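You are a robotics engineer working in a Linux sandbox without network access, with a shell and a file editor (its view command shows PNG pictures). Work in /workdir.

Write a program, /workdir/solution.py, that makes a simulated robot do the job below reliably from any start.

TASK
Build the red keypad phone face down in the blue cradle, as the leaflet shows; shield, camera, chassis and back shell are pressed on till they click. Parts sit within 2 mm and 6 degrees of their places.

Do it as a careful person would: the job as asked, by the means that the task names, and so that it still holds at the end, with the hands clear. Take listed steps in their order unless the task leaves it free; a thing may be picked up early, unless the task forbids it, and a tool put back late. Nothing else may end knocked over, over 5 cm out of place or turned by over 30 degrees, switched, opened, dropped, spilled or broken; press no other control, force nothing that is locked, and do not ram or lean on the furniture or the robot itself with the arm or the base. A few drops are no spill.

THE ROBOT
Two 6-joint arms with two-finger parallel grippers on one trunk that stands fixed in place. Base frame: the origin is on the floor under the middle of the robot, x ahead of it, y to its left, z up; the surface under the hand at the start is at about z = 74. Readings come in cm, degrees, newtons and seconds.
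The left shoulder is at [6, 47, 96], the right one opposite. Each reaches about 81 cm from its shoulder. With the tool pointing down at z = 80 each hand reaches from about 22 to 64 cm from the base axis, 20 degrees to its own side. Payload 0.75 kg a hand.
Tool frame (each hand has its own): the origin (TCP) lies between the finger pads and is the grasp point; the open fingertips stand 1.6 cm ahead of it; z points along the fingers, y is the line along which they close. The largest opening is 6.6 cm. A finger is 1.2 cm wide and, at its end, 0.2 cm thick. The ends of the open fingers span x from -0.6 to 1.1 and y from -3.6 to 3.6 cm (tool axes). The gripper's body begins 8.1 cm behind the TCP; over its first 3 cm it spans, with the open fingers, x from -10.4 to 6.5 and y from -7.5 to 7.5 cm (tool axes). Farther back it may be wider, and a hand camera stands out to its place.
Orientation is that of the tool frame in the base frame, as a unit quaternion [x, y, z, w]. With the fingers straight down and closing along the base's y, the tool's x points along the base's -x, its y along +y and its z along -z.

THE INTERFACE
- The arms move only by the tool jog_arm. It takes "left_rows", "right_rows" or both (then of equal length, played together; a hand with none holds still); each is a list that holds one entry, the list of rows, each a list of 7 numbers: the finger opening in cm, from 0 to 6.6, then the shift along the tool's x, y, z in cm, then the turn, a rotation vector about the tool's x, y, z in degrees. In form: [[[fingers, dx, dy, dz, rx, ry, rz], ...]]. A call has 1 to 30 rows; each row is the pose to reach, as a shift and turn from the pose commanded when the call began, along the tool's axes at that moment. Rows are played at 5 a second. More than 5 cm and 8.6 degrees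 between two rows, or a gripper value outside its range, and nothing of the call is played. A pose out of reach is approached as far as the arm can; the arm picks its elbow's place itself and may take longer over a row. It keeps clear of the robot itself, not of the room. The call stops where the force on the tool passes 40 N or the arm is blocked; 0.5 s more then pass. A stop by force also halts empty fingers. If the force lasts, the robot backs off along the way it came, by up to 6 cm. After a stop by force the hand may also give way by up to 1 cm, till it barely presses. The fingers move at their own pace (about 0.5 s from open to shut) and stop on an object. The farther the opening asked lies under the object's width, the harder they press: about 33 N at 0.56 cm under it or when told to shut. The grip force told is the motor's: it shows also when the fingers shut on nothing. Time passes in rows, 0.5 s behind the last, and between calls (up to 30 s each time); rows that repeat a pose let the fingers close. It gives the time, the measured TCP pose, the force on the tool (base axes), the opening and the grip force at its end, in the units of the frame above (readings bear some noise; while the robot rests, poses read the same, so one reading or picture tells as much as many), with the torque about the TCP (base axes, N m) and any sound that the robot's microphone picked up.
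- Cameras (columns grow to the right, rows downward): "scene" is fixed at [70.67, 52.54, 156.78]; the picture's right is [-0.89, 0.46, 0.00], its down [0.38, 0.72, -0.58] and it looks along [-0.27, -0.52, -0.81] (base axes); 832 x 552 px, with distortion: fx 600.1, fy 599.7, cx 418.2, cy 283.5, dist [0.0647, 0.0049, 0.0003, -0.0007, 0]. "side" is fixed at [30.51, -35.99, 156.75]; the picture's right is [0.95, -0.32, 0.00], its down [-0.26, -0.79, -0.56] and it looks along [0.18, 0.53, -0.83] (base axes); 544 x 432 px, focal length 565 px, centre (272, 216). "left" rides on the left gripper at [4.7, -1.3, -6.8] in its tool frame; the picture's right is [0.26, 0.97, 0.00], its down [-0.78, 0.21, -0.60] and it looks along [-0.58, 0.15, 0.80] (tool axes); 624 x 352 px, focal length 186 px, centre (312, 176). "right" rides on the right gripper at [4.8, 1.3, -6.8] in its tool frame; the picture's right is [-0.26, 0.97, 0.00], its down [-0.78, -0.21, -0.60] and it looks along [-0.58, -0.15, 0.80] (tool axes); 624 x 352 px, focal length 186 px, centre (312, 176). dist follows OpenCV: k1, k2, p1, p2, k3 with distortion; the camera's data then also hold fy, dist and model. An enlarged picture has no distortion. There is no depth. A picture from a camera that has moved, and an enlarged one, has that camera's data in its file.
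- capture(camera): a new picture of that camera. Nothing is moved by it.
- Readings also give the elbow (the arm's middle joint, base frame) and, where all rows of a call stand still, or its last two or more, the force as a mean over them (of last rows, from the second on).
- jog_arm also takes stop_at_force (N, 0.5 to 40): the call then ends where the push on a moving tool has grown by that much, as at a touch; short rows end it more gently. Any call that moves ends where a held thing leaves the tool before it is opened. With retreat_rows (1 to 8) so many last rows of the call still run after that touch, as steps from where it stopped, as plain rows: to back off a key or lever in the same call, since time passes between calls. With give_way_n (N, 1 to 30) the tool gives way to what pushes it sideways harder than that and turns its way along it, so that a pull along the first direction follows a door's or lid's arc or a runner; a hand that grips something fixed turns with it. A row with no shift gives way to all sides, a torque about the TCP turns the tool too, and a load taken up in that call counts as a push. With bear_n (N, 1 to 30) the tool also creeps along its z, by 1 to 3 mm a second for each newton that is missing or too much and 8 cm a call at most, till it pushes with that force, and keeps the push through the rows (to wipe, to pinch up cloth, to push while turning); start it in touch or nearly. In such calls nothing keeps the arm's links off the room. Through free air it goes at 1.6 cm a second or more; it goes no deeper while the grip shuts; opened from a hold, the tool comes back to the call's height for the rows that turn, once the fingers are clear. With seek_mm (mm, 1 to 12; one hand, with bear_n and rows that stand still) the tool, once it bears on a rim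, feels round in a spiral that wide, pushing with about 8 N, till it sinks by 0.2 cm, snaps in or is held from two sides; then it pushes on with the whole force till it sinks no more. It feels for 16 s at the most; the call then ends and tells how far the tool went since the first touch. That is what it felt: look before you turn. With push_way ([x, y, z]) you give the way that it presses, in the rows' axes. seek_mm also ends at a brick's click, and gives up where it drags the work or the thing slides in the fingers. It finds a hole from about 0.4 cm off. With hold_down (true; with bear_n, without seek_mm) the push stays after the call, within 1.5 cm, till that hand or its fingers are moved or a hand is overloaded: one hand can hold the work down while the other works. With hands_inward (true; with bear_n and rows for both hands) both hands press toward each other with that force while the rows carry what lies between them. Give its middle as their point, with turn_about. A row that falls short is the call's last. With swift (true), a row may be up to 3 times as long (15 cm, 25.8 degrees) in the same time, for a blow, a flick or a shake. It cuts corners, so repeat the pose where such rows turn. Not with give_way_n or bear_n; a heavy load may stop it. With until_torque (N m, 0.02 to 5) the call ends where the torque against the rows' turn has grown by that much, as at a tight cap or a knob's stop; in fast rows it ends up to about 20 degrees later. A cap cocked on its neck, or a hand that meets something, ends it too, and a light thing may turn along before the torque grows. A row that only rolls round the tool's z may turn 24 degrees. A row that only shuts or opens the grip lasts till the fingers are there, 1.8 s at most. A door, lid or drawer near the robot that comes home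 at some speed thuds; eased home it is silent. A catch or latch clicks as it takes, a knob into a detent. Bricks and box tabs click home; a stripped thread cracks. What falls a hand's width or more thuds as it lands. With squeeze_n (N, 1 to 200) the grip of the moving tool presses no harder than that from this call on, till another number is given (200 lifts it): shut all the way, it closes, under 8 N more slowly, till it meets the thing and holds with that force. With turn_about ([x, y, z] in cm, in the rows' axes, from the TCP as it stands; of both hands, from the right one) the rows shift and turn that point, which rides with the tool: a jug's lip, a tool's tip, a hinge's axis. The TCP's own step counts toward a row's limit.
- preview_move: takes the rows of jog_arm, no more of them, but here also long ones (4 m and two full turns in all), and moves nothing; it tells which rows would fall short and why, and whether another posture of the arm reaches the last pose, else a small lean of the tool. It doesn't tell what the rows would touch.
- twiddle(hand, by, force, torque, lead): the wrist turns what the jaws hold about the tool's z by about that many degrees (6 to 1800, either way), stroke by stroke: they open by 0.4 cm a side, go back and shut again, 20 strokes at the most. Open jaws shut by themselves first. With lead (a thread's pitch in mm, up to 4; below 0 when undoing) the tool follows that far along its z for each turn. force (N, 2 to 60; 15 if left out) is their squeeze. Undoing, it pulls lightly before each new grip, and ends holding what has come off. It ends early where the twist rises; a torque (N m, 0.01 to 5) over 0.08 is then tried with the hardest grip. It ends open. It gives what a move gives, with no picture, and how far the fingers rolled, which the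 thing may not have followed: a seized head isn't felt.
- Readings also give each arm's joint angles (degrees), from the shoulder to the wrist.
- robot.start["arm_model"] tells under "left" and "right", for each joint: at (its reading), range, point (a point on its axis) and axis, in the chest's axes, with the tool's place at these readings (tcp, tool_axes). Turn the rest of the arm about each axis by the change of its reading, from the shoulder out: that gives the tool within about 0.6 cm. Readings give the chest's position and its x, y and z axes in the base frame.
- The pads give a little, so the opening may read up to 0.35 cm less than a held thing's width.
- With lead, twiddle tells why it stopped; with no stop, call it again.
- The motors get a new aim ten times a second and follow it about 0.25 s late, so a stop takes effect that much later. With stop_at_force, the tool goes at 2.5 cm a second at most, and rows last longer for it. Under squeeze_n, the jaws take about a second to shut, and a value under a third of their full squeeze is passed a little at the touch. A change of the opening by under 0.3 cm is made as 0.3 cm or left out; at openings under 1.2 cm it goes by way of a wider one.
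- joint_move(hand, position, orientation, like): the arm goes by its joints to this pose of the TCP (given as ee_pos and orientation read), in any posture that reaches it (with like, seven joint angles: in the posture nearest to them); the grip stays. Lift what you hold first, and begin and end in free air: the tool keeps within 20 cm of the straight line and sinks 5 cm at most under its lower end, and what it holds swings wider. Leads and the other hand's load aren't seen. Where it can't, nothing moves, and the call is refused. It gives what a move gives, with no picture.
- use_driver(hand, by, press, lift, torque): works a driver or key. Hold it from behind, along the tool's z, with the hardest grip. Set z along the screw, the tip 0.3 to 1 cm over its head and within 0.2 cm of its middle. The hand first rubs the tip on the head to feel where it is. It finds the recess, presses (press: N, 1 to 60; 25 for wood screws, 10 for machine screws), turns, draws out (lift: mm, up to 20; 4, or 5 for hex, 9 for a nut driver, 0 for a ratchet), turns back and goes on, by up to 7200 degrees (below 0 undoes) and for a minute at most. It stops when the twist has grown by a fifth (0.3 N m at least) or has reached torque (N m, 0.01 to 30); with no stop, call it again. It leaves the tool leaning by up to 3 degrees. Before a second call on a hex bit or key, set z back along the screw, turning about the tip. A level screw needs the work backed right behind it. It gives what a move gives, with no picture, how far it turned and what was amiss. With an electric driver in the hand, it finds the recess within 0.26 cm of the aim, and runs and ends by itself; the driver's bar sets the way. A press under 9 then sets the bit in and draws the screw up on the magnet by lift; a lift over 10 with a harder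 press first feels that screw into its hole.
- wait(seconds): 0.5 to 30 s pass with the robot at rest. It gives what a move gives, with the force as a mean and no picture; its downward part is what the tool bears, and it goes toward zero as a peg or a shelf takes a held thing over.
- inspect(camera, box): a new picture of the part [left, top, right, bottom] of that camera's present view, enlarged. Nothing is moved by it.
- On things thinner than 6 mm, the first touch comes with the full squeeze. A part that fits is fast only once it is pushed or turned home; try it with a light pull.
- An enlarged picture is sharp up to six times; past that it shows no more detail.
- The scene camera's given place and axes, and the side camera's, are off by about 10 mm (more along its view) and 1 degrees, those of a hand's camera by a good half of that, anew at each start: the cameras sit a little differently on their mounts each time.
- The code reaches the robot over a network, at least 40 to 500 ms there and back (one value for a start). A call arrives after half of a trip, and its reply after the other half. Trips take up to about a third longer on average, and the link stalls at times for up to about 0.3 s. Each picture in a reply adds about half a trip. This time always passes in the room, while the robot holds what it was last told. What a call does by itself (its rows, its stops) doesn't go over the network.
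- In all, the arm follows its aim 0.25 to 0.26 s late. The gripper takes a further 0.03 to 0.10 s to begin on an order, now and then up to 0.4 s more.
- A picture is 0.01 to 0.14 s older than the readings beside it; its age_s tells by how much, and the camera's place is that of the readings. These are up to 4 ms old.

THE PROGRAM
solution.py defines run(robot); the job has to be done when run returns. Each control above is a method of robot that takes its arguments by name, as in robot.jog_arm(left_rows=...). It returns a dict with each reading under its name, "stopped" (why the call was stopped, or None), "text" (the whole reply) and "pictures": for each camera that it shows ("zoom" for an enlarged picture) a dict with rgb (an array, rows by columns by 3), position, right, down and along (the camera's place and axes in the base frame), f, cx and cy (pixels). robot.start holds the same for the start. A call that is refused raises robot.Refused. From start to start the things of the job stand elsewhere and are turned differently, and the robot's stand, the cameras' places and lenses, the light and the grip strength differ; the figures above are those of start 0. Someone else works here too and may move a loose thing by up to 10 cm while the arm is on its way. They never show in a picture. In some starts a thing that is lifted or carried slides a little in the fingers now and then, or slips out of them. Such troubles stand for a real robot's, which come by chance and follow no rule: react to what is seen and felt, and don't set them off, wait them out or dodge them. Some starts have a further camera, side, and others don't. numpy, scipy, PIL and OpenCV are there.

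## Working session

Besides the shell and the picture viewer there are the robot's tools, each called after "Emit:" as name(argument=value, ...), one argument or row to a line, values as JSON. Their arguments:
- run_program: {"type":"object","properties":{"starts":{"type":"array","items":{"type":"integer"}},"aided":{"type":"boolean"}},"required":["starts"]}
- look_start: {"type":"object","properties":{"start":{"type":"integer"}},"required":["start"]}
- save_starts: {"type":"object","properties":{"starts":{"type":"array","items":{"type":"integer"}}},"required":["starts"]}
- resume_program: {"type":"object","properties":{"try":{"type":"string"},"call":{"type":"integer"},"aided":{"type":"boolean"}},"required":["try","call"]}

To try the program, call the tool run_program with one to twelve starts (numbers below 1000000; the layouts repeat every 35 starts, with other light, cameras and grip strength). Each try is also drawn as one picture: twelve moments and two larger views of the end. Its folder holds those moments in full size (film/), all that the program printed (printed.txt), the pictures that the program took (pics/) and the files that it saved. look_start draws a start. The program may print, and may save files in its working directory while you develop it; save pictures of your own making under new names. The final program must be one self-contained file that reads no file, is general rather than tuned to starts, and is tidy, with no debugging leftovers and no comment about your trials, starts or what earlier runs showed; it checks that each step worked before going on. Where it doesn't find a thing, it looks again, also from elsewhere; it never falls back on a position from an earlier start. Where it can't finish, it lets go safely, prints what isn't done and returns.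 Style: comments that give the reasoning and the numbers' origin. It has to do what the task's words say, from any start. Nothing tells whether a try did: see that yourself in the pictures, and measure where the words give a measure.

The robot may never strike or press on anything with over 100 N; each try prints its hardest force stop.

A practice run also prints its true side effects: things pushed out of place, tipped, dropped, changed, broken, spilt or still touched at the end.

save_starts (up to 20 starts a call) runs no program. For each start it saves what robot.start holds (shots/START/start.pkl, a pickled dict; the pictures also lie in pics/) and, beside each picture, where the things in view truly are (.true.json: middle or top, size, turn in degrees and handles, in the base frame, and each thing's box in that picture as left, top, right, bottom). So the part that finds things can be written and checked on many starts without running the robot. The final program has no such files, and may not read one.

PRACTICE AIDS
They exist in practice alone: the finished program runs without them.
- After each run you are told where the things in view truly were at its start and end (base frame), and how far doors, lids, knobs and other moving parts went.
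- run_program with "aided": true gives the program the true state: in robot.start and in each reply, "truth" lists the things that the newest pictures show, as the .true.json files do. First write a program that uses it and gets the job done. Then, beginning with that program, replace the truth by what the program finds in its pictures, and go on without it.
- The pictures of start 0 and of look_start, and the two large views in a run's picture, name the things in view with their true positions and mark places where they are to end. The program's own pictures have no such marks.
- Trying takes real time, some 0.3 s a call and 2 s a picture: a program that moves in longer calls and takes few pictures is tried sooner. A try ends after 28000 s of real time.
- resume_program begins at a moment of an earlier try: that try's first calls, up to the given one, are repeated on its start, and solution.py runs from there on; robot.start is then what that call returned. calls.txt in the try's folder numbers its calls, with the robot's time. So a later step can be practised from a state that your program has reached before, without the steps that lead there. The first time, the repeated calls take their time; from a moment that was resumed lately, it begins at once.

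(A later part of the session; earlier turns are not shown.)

```bash
cd /workdir && cat src/h_job.py
```

```text
from g_plan import *

# ------------------------------------------------------------------ the job

HOVER = 3.0  # height from which a part or its place is first looked at closely
PRESSES = (12, 20, 27, 33)  # N, in turn; push fits take 6 to 30, and the robot stops at 40
# Where to aim, try by try, beside a place. If a part catches three times, the place may be seen a little off.
ASIDE = 0.08 * vector([0, 0, 0, 1, 0, -1, 0, 0], [0, 0, 0, 0, 1, 0, -1, 0], 0)
SQUEEZE = 14  # N; the parts weigh a few grams, and the pads sink in under a hard grip


class Builder:
    def __init__(self, robot):
        left, right = Arm(robot, "left"), Arm(robot, "right")
        left.other, right.other = right, left
        self.scene, self.arms = Scene(), [left, right]
        self.active = None  # the arm that is over the bench; the other one is parked
        self.taken_from, self.hold_seen, self.empty_grips = None, False, 0

    # ---- getting about

    @staticmethod
    def parking(arm):
        """A pose of the base frame, high and near the shoulder, that leaves the bench to the other arm."""
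        return pose(place=arm.linkage.shoulder + [19, -5 * arm.side, 6]) @ DOWN

    def travel(self, arm, joints):
        """Go by the joints, lifted just enough to clear everything, so that a part that slips has a short fall."""
        if self.active not in (None, arm):
            self.park()
        self.active = arm
        relief = Relief(self.scene.things(), 1.2)
        if arm.opening == 0 and not arm.held:
            arm.grip(arm.gap + 0.5)
        # Among the parts there is no room to open the fingers wide.
        if arm.adrift or (not arm.held and relief.depth(arm.tool, finger_points(arm.gap, OPEN)) > -0.3):
            arm.straight(above(arm.tool, 2.5))
        if arm.adrift:
            arm.jump(above(arm.command, 1))
        arm.opening = 0 if arm.held else OPEN
        tools = arm.tool_at(np.linspace(arm.joints, joints, 25))
        points = [BODY_POINTS, finger_points(arm.gap, arm.gap if arm.held else OPEN)[::4]]
        if arm.held:
            points.append(carry(arm.held.grip, arm.held.feet[::3]))
        lift = relief.depth(tools, np.vstack(points)) + 2
        # Rise and sink at 45 degrees at most between neighbouring points.
        lift = np.clip(np.max(lift - length(tools[:, None, :3, 3] - tools[:, :3, 3]), 1), 0, 25)
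        up, down = above(tools[0], np.linspace(0, lift[0], 4)), above(tools[-1], np.linspace(lift[-1], 0, 4))
        path = arm.joints_for(np.vstack([up[1:], above(tools, lift), down[1:]]))
        arm.follow(np.clip(path, *(arm.linkage.limits + [1, -1]).T), 1.8 if arm.held else 2.5)

    def park(self):
        arm = self.active
        if arm and arm.fixes:
            self.travel(arm, arm.linkage.backward(self.parking(arm)))
        elif arm:
            arm.jump(self.parking(arm))
        self.active = None

    @staticmethod
    def insist(step, *arguments):
        """Do a step, afresh if the robot has cut a move short."""
        for _ in range(3):
            with suppress(Stopped):
                return step(*arguments)
        raise Trouble("the arm keeps meeting something")

    # ---- finding things

    def find_bench(self, arm):
        """Calibrate an arm's camera, and find the bench from high above with it."""
        self.park()
        self.active, arm.base = arm, shift(48, 4, 74)  # the middle of the stretch of table that both arms reach
        for x, y, way in ((33, 12, 0), (36, 18, -15), (30, 6, 15), (38, 8, 0), (33, 22, -25)):
            arm.jump(shift(x, y * arm.side, 103) @ leaning(180 + way * arm.side, -36))
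            arm.calibrated = arm.calibrated or calibrate_mount(arm)
            if arm.calibrated and self.scene.look(arm):
                return
        raise Trouble(f"the {arm.hand} camera does not find the cradle")

    def view(self, point, distance=17, whim=0.0):
        """Look at a point of the scene with whichever arm suits; gives the arm and its pictures, if any."""
        planner = Planner(self.scene, None)
        offers = [(*planner.viewpoint(arm, point, distance, whim), arm) for arm in self.arms if arm.fixes]
        cost, tool, arm = min(offers, key=lambda offer: offer[0] + 2 * (offer[2] is not self.active))
        if not np.isfinite(cost):
            return arm, None
        self.travel(arm, arm.joints_for(tool))
        return arm, self.scene.look(arm)

    def sight(self, part, point, distance, whim):
        arm, pictures = self.view(point, distance, whim)
        return bool(pictures) and self.scene.find(arm, part, pictures[0])

    def hunt(self, part, everywhere=True):
        """Find a part: first where it was last, then all over the bench, and once more from other sides."""
        last = part.centre() * [1, 1, 0] + MAT * UP
        stations = lattice([-15, -5, 6], np.arange(-24, 25, 12), [MAT])
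        stations = stations[np.argsort(length(stations - last))]
        views = [(last, 17, 0), (last, 14, 3)]
        if everywhere:
            views += [(point, distance, whim) for distance, whim in ((17, 0), (15, 3)) for point in (*stations, last)]
        for point, distance, whim in views:
            # What shows poorly, or far from the middle of the view, must show again in a view of its own.
            if self.sight(part, point, distance, whim) and (
                    self.scene.shares[part] > 0.6 and length((part.centre() - point)[:2]) < 4 - 2 * part.covers
                    or self.sight(part, part.centre(), 15, 1)):
                return
        if everywhere:
            raise Trouble(f"the {part.name} is nowhere to be seen")

    def survey(self):
        """Find every part. Large ones come first, so that they aren't mistaken for small ones of their colour."""
        parts = sorted(self.scene.parts, key=lambda part: -part.size[0] * part.size[1])
        for arm in self.arms:
            self.insist(arm.jump, self.parking(arm))
        for arm in self.arms[::-1]:
            self.insist(self.find_bench, arm)
            for part in parts:
                if not part.known and part.pose[1, 3] * arm.side > 0:
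                    self.insist(self.hunt, part, False)
        for part in parts:
            if not part.known:
                self.insist(self.hunt, part)

    def check(self, arm, part, across=None):
        """A close look at a part; if it isn't quite where it should be, search around there. False if it isn't seen."""
        part.known = True
        pictures = self.scene.look(arm, part.centre(), across or 2.2 + 0.6 * part.size[1])
        if pictures and self.scene.shares.get(part, 0) < 0.75:
            self.scene.refind(arm, part, pictures)
        if pictures and part is not arm.held:
            self.scene.review(arm, part, pictures)
        # With the right pose 0.6 to 0.85 of a part's edges are found, with a wrong one seldom more than a third.
        seen = bool(pictures) and self.scene.shares.get(part, 1) > 0.45
        part.known = seen or part is arm.held
        # A light host can be knocked out of its place. A cover hides too much of its host to tell.
        if pictures and not part.covers and in_cradle(part.centre()) and self.scene.shares.get(part.host, 1) < 0.3:
            part.host.known = False
        return seen

    # ---- fine moves

    @staticmethod
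    def line_up(arm, tool, within):
        """Come down to 1.3 cm over a pose, again if need be, till the tool is turned as wanted, within degrees."""
        for attempt in range(4):
            if attempt:
                arm.straight(above(tool, 2.5))
            arm.straight(above(tool, 1.3))
            if length(difference(tool, arm.tool)[3:]) < within:
                return

    @staticmethod
    def sink(arm, tool, heights, within):
        """Go down over a pose by fine moves. At the last height, go on till the fingertips are within so many cm.
        False if they stay much farther off."""
        goals, stalls = carry(tool, TIP) + np.outer([*heights, *heights[-1:] * 9], UP), 0
        for number, goal in enumerate(goals):
            tip, repeats = carry(arm.tool, TIP), number - len(heights)
            miss = (tip - goal) / (within * np.array([1, 1, 1.5 + 0.3 * heights[-1] / within]))
            if repeats >= 0 and length(miss) < 1 + 0.12 * repeats:
                return True
            arm.edge(goal, upright=np.clip(0.6 + 0.3 * repeats, 0.6, 2))
            # Friction in the joints can swallow one move; fingers that stay 3 mm too high twice rest on something.
            stalls = stalls + 1 if carry(arm.tool, TIP)[2] > max(goal[2] + 0.3, tip[2] - 0.1) else 0
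            if stalls == 2:
                return False
        return length(carry(arm.tool, TIP) - goals[-1]) < 3 * within

    @staticmethod
    def land(arm, tool, within):
        """Go down the last bit to a pose at which the held part touches. False if it has caught on something."""
        for height in (0.1, -0.02, -0.02, -0.04):
            arm.edge(carry(tool, TIP) + height * UP, touching=True)
            miss = carry(arm.tool, TIP) - carry(tool, TIP)
            if miss[2] < 0.06 and length(miss[:2]) < within:
                return True
        # The lowest wall of a pocket is 1.3 mm high.
        return miss[2] < (0.12 if length(miss[:2]) > within else 0.18)

    # ---- handling

    def pick(self, arm, part, grasp):
        """Take a part and lift it, unless it isn't where the grasp was planned for or the fingers close on it badly."""
        planned, width, square = part.pose, float(grip_width(part, grasp)), is_square(part, grasp)
        self.travel(arm, arm.joints_for(above(part.pose @ grasp, HOVER)))
        for stage in range(2):
            seen = self.check(arm, part)
            if not seen or length(carry(part.pose, part.hull) - carry(planned, part.hull)).max() > 0.25 + 0.02 * width:
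                return
            if stage == 0:
                planner, tool = Planner(self.scene, part), part.pose @ grasp
                spare = planner.spare(planner.roomy, tool, width, (1.1, 0.8, 0.55), 0)
                arm.opening = min(width + spare, OPEN)
                self.line_up(arm, tool, 1.0)
        # Fingers that have shut on nothing were too high.
        tool = above(part.pose @ grasp, -0.04 * min(self.empty_grips, 3))
        if not self.sink(arm, tool, (0.6, 0.2, 0), 0.05):
            return
        arm.grip(0, 1.2, squeeze_n=SQUEEZE)
        self.empty_grips = self.empty_grips + 1 if arm.gap < 0.12 else 0
        # Under this squeeze the opening reads 0.03 to 0.15 cm less than the part's width. A small part that proves
        # thinner lies otherwise than it seemed. Outside the phone it is lifted anyway, to be laid where it shows well.
        misread = square and part.small and arm.gap < width - 0.35 and not in_cradle(part.centre())
        square, sunk = square and not misread, (carry(tool, TIP) - carry(arm.tool, TIP))[2]
        if not (width - 0.35 if square else 0.12) < arm.gap < width + 0.08 or sunk > 0.17:
            return
        # The fingers centre the part between them and turn it square to their tips.
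        grip = inverse(arm.tool) @ part.pose
        skew = square * np.degrees((grip[:3, :3] @ grasp[:3, 1])[0])
        grip = nudged(grip, [0, -carry(grip, part.body.middle)[1], 0, 0, 0, skew], TIP)
        tool, part.known, self.taken_from = arm.tool, False, arm.tool @ grip
        # A hand that stays down has hold of something fixed as well.
        for height in (1.5, 2.5):
            arm.straight(above(tool, height))
            if arm.gap > 0.1 and arm.tool[2, 3] > tool[2, 3] + 0.5:
                arm.held, part.grip = part, grip
                part.spread = self.scene.LOOSE / (4 if square else 1)
                self.hold_seen = self.in_hand(arm) and not misread
                return

    def in_hand(self, arm, across=None):
        """Look at the held part, which updates its pose in the fingers. False if it isn't seen there."""
        arm.riders(arm.tool)
        self.hold_seen = self.check(arm, arm.held, across)
        return self.hold_seen

    def aim(self, arm, place, planned):
        """Look at the held part and at the pose that place() gives for it. Gives the tool pose that takes it there,
        raised till the fingers have room. Raises Stopped if the hold, the place or the reach is not as planned."""
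        part, seen, welcome = arm.held, self.hold_seen, arm.held.welcome()
        lost = self.in_hand(arm, 3 + 0.6 * part.size[1]) < seen or part.welcome() < welcome
        slip, tool = difference(part.grip, planned), place() @ inverse(part.grip)
        if lost or length(slip[:3]) > 0.3 or length(slip[3:]) > 6 or arm.room(tool) < 0:
            raise Stopped
        # Fingers that open against its rim jolt the housing. A flat part falls true, so it can be let go 1 mm higher.
        planner, extra = Planner(self.scene, part), 0.1 * part.flat
        return above(tool, np.clip(planner.overlap(planner.tight, tool[None], [arm.gap])[0] + extra, 0, 0.3 + extra))

    def lower(self, arm, place, precise):
        """Bring the held part down to a pose, afresh if it catches on something."""
        part, planned = arm.held, arm.held.grip
        clear = 0.55 if part.covers else 0.3  # the pins and the cradle's guides stand 0.4 high, the pockets' walls 0.2
        within = 0.6 if precise and not part.small else 1.2
        self.travel(arm, arm.joints_for(above(place() @ inverse(planned), HOVER)))
        for attempt, aside in enumerate(ASIDE if precise else ASIDE[:1]):
            if attempt:
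                arm.straight(above(arm.tool, clear + 0.1), 0.5)
            tool = self.aim(arm, place, planned)
            # A part that has caught on something may have tilted in the fingers.
            if not attempt or length(difference(tool, arm.tool)[3:]) > 2 * within:
                self.line_up(arm, tool, within)
                if precise:
                    self.sink(arm, self.aim(arm, place, planned), (clear + 0.6, clear + 0.35), 0.1)
                tool = self.aim(arm, place, planned)
            # What is left of the tool's turn can't be mended now, so aim the part's middle rather than the fingertips.
            turned = arm.tool[:3, :3]
            tool = pose(turned, carry(tool @ part.grip, part.middle) - turned @ carry(part.grip, part.middle) + aside)
            self.sink(arm, tool, (clear + 0.15, clear), 0.035 if precise else 0.2)
            if self.land(arm, tool, 0.1 if precise else 0.5):
                if not (part.flat and precise):
                    return
                # A flat part sinks too little into its place for the arm to tell, but it can be seen to fit.
                self.aim(arm, place, planned)
                if np.abs(part.offset()[:2]).max() < 0.055:
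                    return

    def put(self, arm, place, precise):
        """Lower the held part to a pose and let it go; place gives the pose, which follows the latest look."""
        part = arm.held
        self.lower(arm, place, precise)
        planner, width = Planner(self.scene, part), grip_width(part, inverse(part.grip))
        spare = planner.spare(planner.tight, arm.tool, width, (0.8, 0.55), 0.08 if part.flat else 0.03)
        arm.release()
        arm.grip(max(width + spare, arm.gap + SPARE + 0.1))
        if arm.gap < arm.opening - 0.15:
            # Fingers that have opened against walls would lift them.
            arm.grip((width + arm.gap) / 2)
        arm.straight(above(arm.tool, 2.0), 0.5)
        arm.grip(min(width + 2.5, OPEN))
        # A part that neither is in its place nor shows plainly is sought afresh, from another side.
        part.spread = self.scene.LOOSE
        part.known = precise and self.check(arm, part) and (
            part.seated(0.22 if part.clicks else 0.11) or (self.scene.shares.get(part, 0) > 0.75 and not part.small))

    def deliver(self, arm, bearable):
        """Put the held part in its place (True) or, if this hold won't do for that, where it can be taken afresh."""
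        part = arm.held
        planner, grasp = Planner(self.scene, part), inverse(part.grip)[None]
        (cost,), (offer,) = planner.seating(arm, grasp, 0.3)
        if self.hold_seen and part.welcome() and cost < bearable:
            self.put(arm, lambda: part.goal() @ offer, True)
            return True
        spot = planner.detour(self.arms, [(arm, grasp, np.zeros(1))])[3]
        self.put(arm, lambda: self.taken_from if spot is None else spot, False)
        return False

    def press(self, part):
        """Press on the middle of a part with the shut fingertips till it clicks."""
        top = part.high * UP
        point = carry(part.pose, top)
        arm, tool, edge = Planner(self.scene, part).push(self.arms, point)
        self.travel(arm, arm.joints_for(above(tool, HOVER)))
        if not (self.check(arm, part) and part.welcome() and part.seated(0.3, 5)):
            return
        arm.opening = 0
        tool = pose(place=carry(part.pose, top) - point) @ tool
        self.line_up(arm, tool, 2)
        part.known = False
        if self.sink(arm, tool, (0.6, 0.25), 0.07):
            arm.edge(carry(tool, TIP), touching=True)
            arm.bear_down(edge, PRESSES, max(self.clicks_lacking(part), 1))
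        arm.straight(above(arm.tool, 3))
        arm.grip(OPEN)
        part.spread = self.scene.LOOSE
        self.check(arm, part)

    # ---- fitting

    def clicks_lacking(self, part):
        """How many of the push fits up to this part have not been heard to go home, or have popped out since."""
        parts = self.scene.parts
        return sum(each.clicks for each in parts[:parts.index(part) + 1]) - sum(arm.snaps for arm in self.arms)

    def fit(self, part, under=()):
        """Bring one part into its place. Each round goes on from what is known of the part by then.
        under lists the parts that it will hide. A cover that lands badly may shift them, so it is never set on again
        directly: it is laid aside, and they are looked at once more."""
        tried, puts, presses, lacking, secured = [], 0, 0, 1, not under
        for _ in range(70):
            # The more holds have failed, the more awkward a direct way to the place may be.
            bearable, holding = (9 + 3 * len(tried)) * secured, self.active and self.active.held
            with suppress(Stopped):
                if holding:
                    puts += self.deliver(self.active, bearable)
                elif part.clicks and self.clicks_lacking(part) < (lacking if presses > 1 else 1):
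                    return self.scene.assume_seated(part)
                elif not part.welcome():
                    self.refit(part.host)
                    part.known &= not in_cradle(part.centre())
                elif not part.known:
                    self.hunt(part)
                elif not part.clicks and (part.passable() if part.fitted or puts > 2 else part.seated(0.11)):
                    return
                elif part.clicks and part.seated(0.3, 3.3 if puts < 4 else 5) and presses < 2:
                    presses, lacking = presses + 1, lacking if presses else self.clicks_lacking(part)
                    self.press(part)
                elif not (secured or in_cradle(carry(part.pose, part.feet))):
                    self.secure(under)
                    secured = True
                else:
                    tried, presses = tried + [Planner(self.scene, part).first_hold(self.arms, tried, bearable)], 0
                    self.pick(tried[-1][0], part, tried[-1][1])
                    # Holds that keep failing may rest on a wrong reading of how the part lies.
                    part.known &= bool(self.active.held or len(tried) % 2)
            secured &= not (under and holding and part.grip is None)
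        raise Trouble(f"the {part.name} does not go into its place")

    def refit(self, part):
        """Seek a part that seems to have left its place and bring it back, together with all that sits in it.
        A part that has clicked home moves only with its host."""
        while part.clicks:
            part = part.host
        riders = [each for each in self.scene.parts if each.fitted and part in each.seats()]
        for each in (part, *riders):
            each.known = False
        part.load(riders)
        self.fit(part)
        part.load([])
        for rider in riders:
            self.scene.assume_seated(rider)

    def confirm(self, parts):
        """Look whether parts are still in their places. Gives the first one that isn't, or that a finger hides."""
        arm = self.view(2 * UP, 15)[0]
        for part in parts:
            if not (self.check(arm, part) and part in self.scene.shares and part.passable()):
                return part
        return None

    def secure(self, parts):
        """Before parts get covered, see to it that all of them are in place and that none has popped out."""
        loose = [part for part in parts if not (part.clicks and part.small)]
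        while loose and (stray := self.insist(self.confirm, loose)):
            self.refit(stray)
            loose = loose[loose.index(stray) + 1:]
        for part in parts:
            if part.clicks and part.small and self.clicks_lacking(parts[-1]) > 0:
                self.insist(self.press, part)

    def build(self):
        self.survey()
        bare = []
        for part in self.scene.parts:
            self.fit(part, bare if part.covers else ())
            part.fitted = True
            bare = [part] if part.covers else [*bare, part]
        self.secure(bare)
        if self.clicks_lacking(bare[-1]) > 0:
            raise Trouble("one of the push fits has come loose again")

    def finish(self):
        """Put back a part that is still held, and take the hand away."""
        while self.active and self.active.held:
            self.put(self.active, lambda: self.taken_from, False)
        self.park()


def run(robot):
    builder = Builder(robot)
    try:
        builder.build()
    except (Trouble, robot.Refused) as trouble:
        missing = ", ".join(part.name for part in builder.scene.parts if not part.fitted)
        print(f"Not finished: {trouble}." + f" Not fitted: {missing}." * bool(missing))
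    with suppress(Trouble, robot.Refused):
        builder.insist(builder.finish)
```

```bash
cd /workdir && grep -n "def calibrate_mount" -A75 src/f_scene.py src/d_arm.py src/c_vision.py | cut -d- -f3- | cut -c1-200 | head -130; ls runs/054_start21398/pics | head -50
```

```text
src/f_scene.py:428:def calibrate_mount(arm):
    """Find how the camera sits on the gripper, from pictures of the fingers at three openings. False if it fails."""
    shots = []
    for opening in (1.5, 4.0, OPEN):
        arm.grip(opening, 1)
        shots += [(arm.gap, picture) for picture in (arm.picture(), arm.picture(TIP, 2 + opening / 2))]
    stated, doubt = arm.read_mount, spread(np.full(3, 0.7), np.full(3, 0.5))

    def views(some):
        def edges(mount):
            for arm.gap, picture in some:
                yield Edges(picture, mount, arm.riders(np.eye(4)), [0, 1], 4)
        return edges

    # The camera is off most along its view, so the fit starts from several places on that line.
    starts = stated @ shift(0, 0, np.array([0, -0.8, 0.8, -1.8, 1.8]))
    rough = max((track(views(shots[::2]), start, doubt, (24, 10, 4)) for start in starts), key=lambda fit: fit[0])[1]
    share, mount, _ = track(views(shots), rough, doubt, (8, 3))
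    if share > 0.7:
        arm.mount = mount
    return share > 0.7
000_left.json
000_left.png
000_right.json
000_right.png
000_scene.json
000_scene.png
000_side.json
000_side.png
007_right.json
007_right.png
008_zoom.json
008_zoom.png
012_right.json
012_right.png
013_zoom.json
013_zoom.png
017_right.json
017_right.png
018_zoom.json
018_zoom.png
023_right.json
023_right.png
024_zoom.json
024_zoom.png
027_right.json
027_right.png
028_zoom.json
028_zoom.png
032_right.json
032_right.png
033_zoom.json
033_zoom.png
038_right.json
038_right.png
039_zoom.json
039_zoom.png
043_right.json
043_right.png
044_zoom.json
044_zoom.png
047_right.json
047_right.png
048_zoom.json
048_zoom.png
053_right.json
053_right.png
054_zoom.json
054_zoom.png
058_right.json
058_right.png
```

```bash
cd /workdir && python3 src/brief.py '054*' | cut -c1-900; cat src/pv.py
```

```text
054_start19992 857 displ@125:PldhPlxhPlxPlS keypa@226:PlS[DROP]hPlS earpi@306:PlS[DROP]hPlS micro@383:PrS[DROP]hOPld~dh??PlS board@517:PrdhPrxhPrS shiel@659:PrS[DROP]h?O???????????O??????O???O?????????O?? TROUBLE
054_start20693 1532 housi@83:PlS[DROP]h??OOPlxhPlxPlxhPl[slip]hPl[slip]hPlxPl[slip]hPlxPlxhOPlxPlxhPlCdCCh??????PlShPlS^^^^hPlS^^^~dh????O??PlS^~dhPlShPlxPlS^~dh?????PlS^^^^^^^^hPlS^~dh???PlCxh?????????????????PlxhPlxPlS^^~dhPlxPlS^hPlS^^^^^^hPl TROUBLEd
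054_start21398 67 
054_start22099 2965 earpi@238:PlS[DROP]hPlS buzze@532:Pr[slip]hPr[slip]hPrS chass@617:PlS[DROP]hPlxhPldhPlS!c lamp@812:PlxPlS[DROP]hPldh??PldhPlS shell@1062:PrS[DROP]hPlxhPrdh??PrS^^^^^^^^PldhPlS^^^^^^^^hPldhPlS^^^^^^^^PrdhOPrS^^C~dhPrS^^~dhOPrS^^^^^^^^hPldhPlS^^^^^^^^PldhPlS^^^^^^~S^^^^^^^^PldhOPlS^^^^^^^^PrdhPrS^^C~dCh[unconfirmed][REFIT] louds@2956:h TROUBLE
054_start22801 1151 displ@120:PlSh earpi@234:PldhPlS micro@315:PlxPlS[DROP]hPldhPldhPlxPlSh board@515:[unconfirmed][REFIT] micro@527:hPlS shiel@573:PldhPlS!c camer@666:PrdhPlS[DROP]h!c buzze@759:PldhPlS shell@1031:PrdhPlS!c
054_start23502 1313 housi@86:PlS^^ displ@148:PlS[DROP]hPlxhPlxPlS^ keypa@262:PlxPlS[DROP]hPlS earpi@366:PlShPlxhPlS[DROP]h board@508:PrdhPldhPlS camer@726:PrdhPlCxhPrdhPlS[DROP]hPrdhPlSh!c
054_start24204 1160 housi@93:PlS[DROP]hPlS micro@306:PrdhPrdhPlS board@425:PrdhPlS shiel@534:PldhPlS!c camer@631:PrdhPlSh!c batte@938:PrdhPlS shell@1030:PrdhPlS!c
054_start24905 963 displ@130:Pld[DROP]hPldhPldhPlS keypa@302:PlS[DROP]hPrdhPrS earpi@422:PldhPrS[DROP]hPldhPrS micro@574:PrdhPrS camer@765:Prd[DROP]h?????????????????????????????????? TROUBLE
054_start25606 1398 displ@129:PlS^ micro@326:PrdhPlS[DROP]h???PlxPlS board@467:PlxPlxhPlxPlxhPlxPlxhPlxPlxhPlS shiel@627:PrdhPlxhPlxPlS!c camer@768:PrdhPlS[DROP]hOPldhPlS!c buzze@946:PlCxhPlS[DROP]hPlS louds@1094:PlS[DROP]hPlS batte@1197:PrdhPlS shell@1281:Prd[DROP]hPlS!c
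054_start26307 1159 housi@84:PlS[DROP]h displ@116:PlS^ keypa@179:Pld[DROP]hPlS^ camer@603:PrdhPlS!c louds@805:PlS[DROP]h?PldhOPldhPlS lamp@954:PlS[DROP]hPlS shell@1079:[unconfirmed][REFIT] louds@1085:hPrS!c
054_start27015 959 housi@84:PlS^ displ@144:PldhPrS keypa@233:PldhPrS[DROP]hPrS earpi@380:PlCxhPldhPrS board@508:[unconfirmed][REFIT] earpi@518:hPrS[DROP]h??PrxhPrdhPrS shiel@678:PrS[DROP]hOOPrdhOPrdh???OOPrOxh?????O???????O?????????????????????? TROUBLE
054_start27718 629 housi@84:PlS[DROP]hPlS keypa@193:PlS[DROP]hOOPlxhO?OO?O?O????O???OOPlOxPlOCxhO??O?O?????????????OO?OOPlxPlOCxhO??O?O????O?????????OO?OOPlCxhO???OO?OOPlxhOOPlOxPlOxhOOPlOCxhOOPlOxhO??O?O?O???O?????????OOO?OOO?O?O??????????????O? TROUBLE
# pv.py RUN N.. : sheet of a try's own pictures -> v/a.png
import sys,cv2,glob; sys.path.insert(0,'/workdir/src')
from plot import grid
ims=[]
for n in sys.argv[2:]:
    f=glob.glob(f'/workdir/runs/{sys.argv[1]}/pics/{int(n):03}_*.png')[0]
    ims.append(cv2.putText(cv2.resize(cv2.imread(f),(468,264),interpolation=cv2.INTER_AREA),n,(4,16),0,.55,(0,255,255)))
grid(ims,3,'/workdir/v/a.png')
```

```bash
cd /workdir && python3 src/pv.py 054_start21398 7 8 12 13 17 18
```

```text
(no output)
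```

View /workdir/v/a.png

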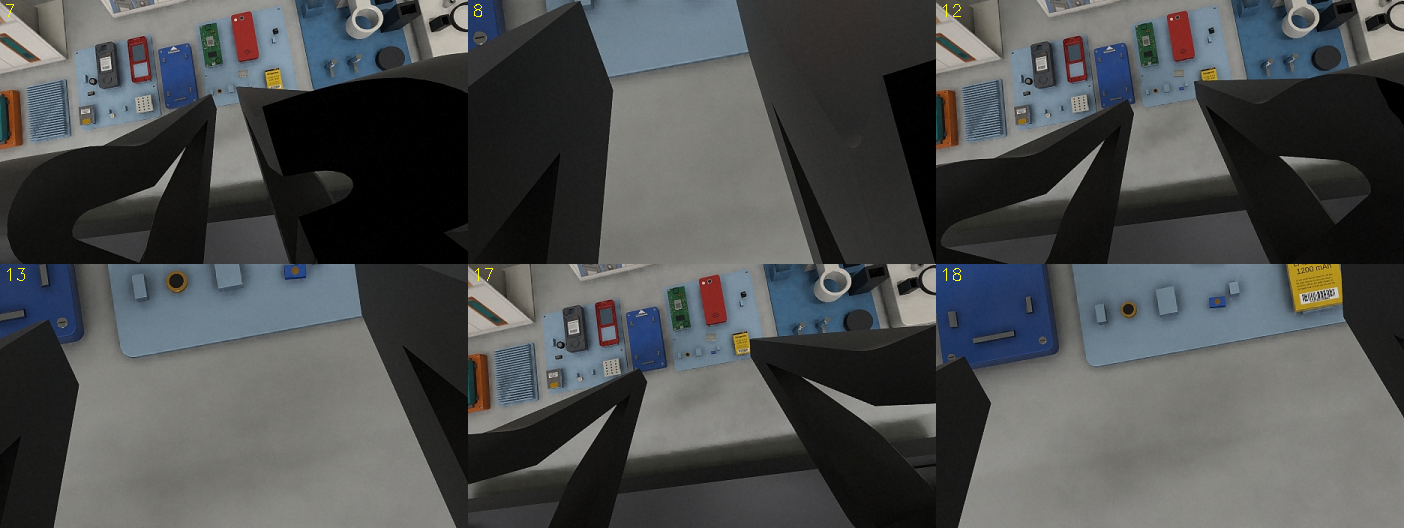

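```bash
cd /workdir && cat src/c_vision.py
```

```text
from a_geometry import *
from b_models import *

# ------------------------------------------------------------------ vision


def tones(rgb):
    """Log colours as (brightness, two tints). Exposure and colour cast only add a constant to them,
    and shade changes mainly the first; the tints, which are steadier, count 2.5 times."""
    mix = np.array([[1 / 3, 1 / 3, 1 / 3], [1.25, 0, -1.25], [-0.72, 1.44, -0.72]], np.float32)
    return np.log(np.asarray(rgb, np.float32) + 12) @ mix.T


PAINT_NAMES = list(PAINTS)
PAINT_TONES = tones([PAINTS[name][0] for name in PAINT_NAMES])
PAINT_SLACK = np.array([(*PAINTS[name][1:], 0.13)[:2] for name in PAINT_NAMES])


def shaded(paints, upward):
    """Expected tones of painted faces: the light comes from above, so walls look about 0.65 as bright."""
    expected = PAINT_TONES[paints]
    expected[..., 0] += 0.42 * (np.clip(upward, -0.5, 1) - 1)
    return expected


def lines(image, blur, faint):
    """The edges in a picture of tones, as complex numbers: twice the angle across the edge, and a length that
    nears 1 where the slope is well over a faint one."""
    soft = cv2.GaussianBlur(image, (0, 0), blur)
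    power = np.sum((np.gradient(soft, axis=1) + 1j * np.gradient(soft, axis=0)) ** 2, -1)
    return power / (np.abs(power) + faint ** 2)


class Picture:
    def __init__(self, shot, whole=True):
        self.rgb, self.whole = shot["rgb"], whole
        self.f, self.centre = shot["f"], np.array([shot["cx"], shot["cy"]]) - 0.5
        self.size = np.array(self.rgb.shape[1::-1])
        axes = Rotation.from_matrix(np.c_[shot["right"], shot["down"], shot["along"]]).as_matrix()
        self.read_pose = pose(axes, shot["position"])
        self.soft = cv2.GaussianBlur(self.rgb.astype(np.float32), (0, 0), 0.7)

    def pixels(self, points):
        """Where points, given in the camera's frame, show."""
        return self.centre + self.f * points[..., :2] / np.maximum(points[..., 2:], 1e-3)

    def rays(self, pixels):
        return np.c_[(pixels - self.centre) / self.f, np.ones(len(pixels))]

    def inside(self, pixels, border=0):
        return np.all((pixels >= border) & (pixels <= self.size - 1 - border), -1)

    def colours(self, pixels):
        pixels = pixels.astype(np.float32)
        if not pixels.size:
            return np.zeros(pixels.shape[:-1] + (3,), np.float32)
        return cv2.remap(self.soft, pixels[..., 0], pixels[..., 1], cv2.INTER_LINEAR, borderMode=cv2.BORDER_REPLICATE)


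class Hits:
    """What rays from the camera meet first: depth, thing, solid, paint and the face's normal."""

    def __init__(self, things, camera, rays):
        n = len(rays)
        self.depth, self.normal = np.full(n, np.inf), np.tile(UP, (n, 1))
        self.thing, self.solid = np.full(n, -1), np.full(n, -1)
        self.paint = np.full(n, PAINT_NAMES.index("table"))
        directions = unit(rays)
        for k, thing in enumerate(things):
            view = inverse(thing.pose) @ camera
            eye, R = view[:3, 3], view[:3, :3]
            middles = (thing.middles - eye) @ R
            # A ray can only hit a solid whose bounding sphere it meets.
            near = (directions @ middles.T) ** 2 >= np.sum(middles ** 2, 1) - thing.radii ** 2
            for j in np.flatnonzero(near.any(0)):
                solid, which = thing.solids[j], np.flatnonzero(near[:, j])
                depth, face = solid.pierce(eye, rays[which] @ R.T)
                first = depth < self.depth[which]
                which = which[first]
                self.depth[which], self.thing[which], self.solid[which] = depth[first], k, j
                self.paint[which] = PAINT_NAMES.index(solid.paint)
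                self.normal[which] = solid.normals[face[first]] @ thing.pose[:3, :3].T
        self.tones = shaded(self.paint, self.normal[:, 2])


class Edges:
    """Points on the edges that a picture should show, each with the colour step expected across it."""

    def __init__(self, picture, camera, things, used, spacing=6.0, most=500):
        self.picture = picture
        found = [self._spread(things[k], k, camera, spacing, most) for k in used]
        self.thing, self.solid, self.point, self.way = map(np.concatenate, zip(*found))
        self.project(camera, things)
        n = len(self.thing)
        sides = np.vstack([self.pixel + side * self.across for side in (-1.3, 1.3, -3.0, 3.0)])
        hits = Hits(things, camera, picture.rays(sides))
        depth, tone, owner = hits.depth.reshape(4, n), hits.tones.reshape(4, n, 3), hits.thing.reshape(4, n)
        own = ((owner == self.thing) & (hits.solid.reshape(4, n) == self.solid))[:2]
        margin = 0.05 + 6 * self.seen[:, 2] / picture.f
        in_view = own.any(0) & (depth[:2].min(0) > self.seen[:, 2] - margin)
        self.step = tone[1] - tone[0]
        self.slack = PAINT_SLACK[hits.paint, 0].reshape(4, n)[:2].max(0)
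        # Next to another edge the step is smeared: there it counts less.
        crowded = length(tone[2] - tone[0]) + length(tone[3] - tone[1])
        trust = np.array([things[k].solids[j].trust for k, j in zip(self.thing, self.solid)])
        # Steel is about as grey as the table, but what it mirrors nearly always sets it off.
        strength = np.maximum(length(self.step), 0.35 * (self.slack > 0.65) * np.not_equal(*owner[:2]))
        self.weight = trust * np.clip(strength, 0, 1) * np.where(crowded > 0.5 * strength, 0.3, 1)
        self.keep(in_view & (strength > 0.2) & (trust > 0))

    def _spread(self, thing, k, camera, spacing, most):
        picture, view = self.picture, inverse(camera) @ thing.pose
        ends = carry(view, thing.ends)
        facing = np.einsum("efi,ei->ef", thing.edge_normals @ view[:3, :3].T, ends[:, 0]) < 0
        shown = np.where(thing.smooth, facing[:, 0] != facing[:, 1], facing.any(1))
        # Cut each edge to the picture's four borders.
        lo, hi = (4 - picture.centre) / picture.f, (picture.size - 5 - picture.centre) / picture.f
        inward = ends @ np.array([[1, 0, -lo[0]], [-1, 0, hi[0]], [0, 1, -lo[1]], [0, -1, hi[1]]]).T
        a, b = inward[:, 0], inward[:, 1]
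        cut = a / np.where(a == b, 1e-9, a - b)
        first, last = np.where(a < 0, cut, 0).max(1), np.where(b < 0, cut, 1).min(1)
        shown &= (first < last) & ~((a < 0) & (b < 0)).any(1)
        span = ends[:, 1] - ends[:, 0]
        pixels = length(picture.pixels(ends[:, 0] + last[:, None] * span)
                        - picture.pixels(ends[:, 0] + first[:, None] * span)) * shown
        total = np.cumsum(pixels)
        # Small things get closer points, so that their short edges have some.
        spacing = max(min(spacing, max(total[-1] / 120, 2.0)), total[-1] / most)
        marks = np.arange(spacing / 2, total[-1], spacing)
        edge = np.searchsorted(total, marks)
        along = last[edge] - (last - first)[edge] * (total[edge] - marks) / pixels[edge]
        way = thing.ends[edge, 1] - thing.ends[edge, 0]
        return np.full(len(edge), k), thing.edge_solid[edge], thing.ends[edge, 0] + along[:, None] * way, unit(way)

    def keep(self, which):
        for name, value in vars(self).items():
            if isinstance(value, np.ndarray):
                setattr(self, name, value[which])

    def project(self, camera, things):
        poses = np.array([thing.pose for thing in things])[self.thing]
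        self.world = np.einsum("nij,nj->ni", poses[:, :3, :3], self.point) + poses[:, :3, 3]
        self.seen = carry(inverse(camera), self.world)
        self.pixel = self.picture.pixels(self.seen)
        way = np.einsum("nij,nj->ni", poses[:, :3, :3], self.way) @ camera[:3, :3]
        tangent = unit(self.picture.pixels(self.seen + 0.01 * way) - self.pixel)
        self.across = np.c_[tangent[:, 1], -tangent[:, 0]]
        # Pixels that the edge moves across itself for 1 cm of the point's motion along each scene axis.
        depth = self.seen[:, 2:]
        gain = np.c_[self.across, -np.sum(self.across * self.seen[:, :2], 1, keepdims=True) / depth]
        self.gain = (gain * self.picture.f / depth) @ camera[:3, :3].T

    def leverage(self, about):
        """Pixels across for a nudge (cm and degrees) of the points about a place."""
        return np.c_[self.gain, np.cross(self.world - about, self.gain) * np.pi / 180]

    def likeness(self, step):
        """1 where a colour step is the expected one, 0 where it is absent or another one."""
        expected = np.broadcast_to(self.step[:, None], step.shape).copy()
        slack = self.slack[:, None]
        expected[..., 0] = np.clip(step[..., 0], expected[..., 0] - slack, expected[..., 0] + slack)
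        power = np.maximum(np.sum(expected ** 2, -1), 0.04)
        share = np.sum(step * expected, -1) / power
        aside = np.sum((step - share[..., None] * expected) ** 2, -1) / power
        return np.clip(1.8 * share, 0, 1) * np.clip(2.6 - share, 0.15, 1) * np.exp(-3 * aside)

    def search(self, reach):
        """Candidates for each edge within reach pixels: their offsets and how well they match."""
        offsets = np.arange(-reach - 2, reach + 3)
        line = self.pixel[:, None] + offsets[:, None] * self.across[:, None]
        tangent = np.c_[-self.across[:, 1], self.across[:, 0]][:, None]
        colour = sum(self.picture.colours(line + t * tangent) for t in (-1.2, 0, 1.2)) / 3
        tone = tones(colour)
        match = self.likeness(tone[:, 4:] - tone[:, :-4])
        slope = length(colour[:, 2:] - colour[:, :-2])
        before, here, after = slope[:, :-2], slope[:, 1:-1], slope[:, 2:]
        peak = (here >= before) & (here > after) & self.picture.inside(line[:, 2:-2], 2)
        fine = np.clip((after - before) / (2 * np.maximum(2 * here - before - after, 1e-3)), -0.5, 0.5)
        match = match * peak * np.clip(here / 8, 0, 1)
        best = np.argsort(-match, 1)[:, :4]
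        return np.take_along_axis(offsets[2:-2] + fine, best, 1), np.take_along_axis(match, best, 1)
```

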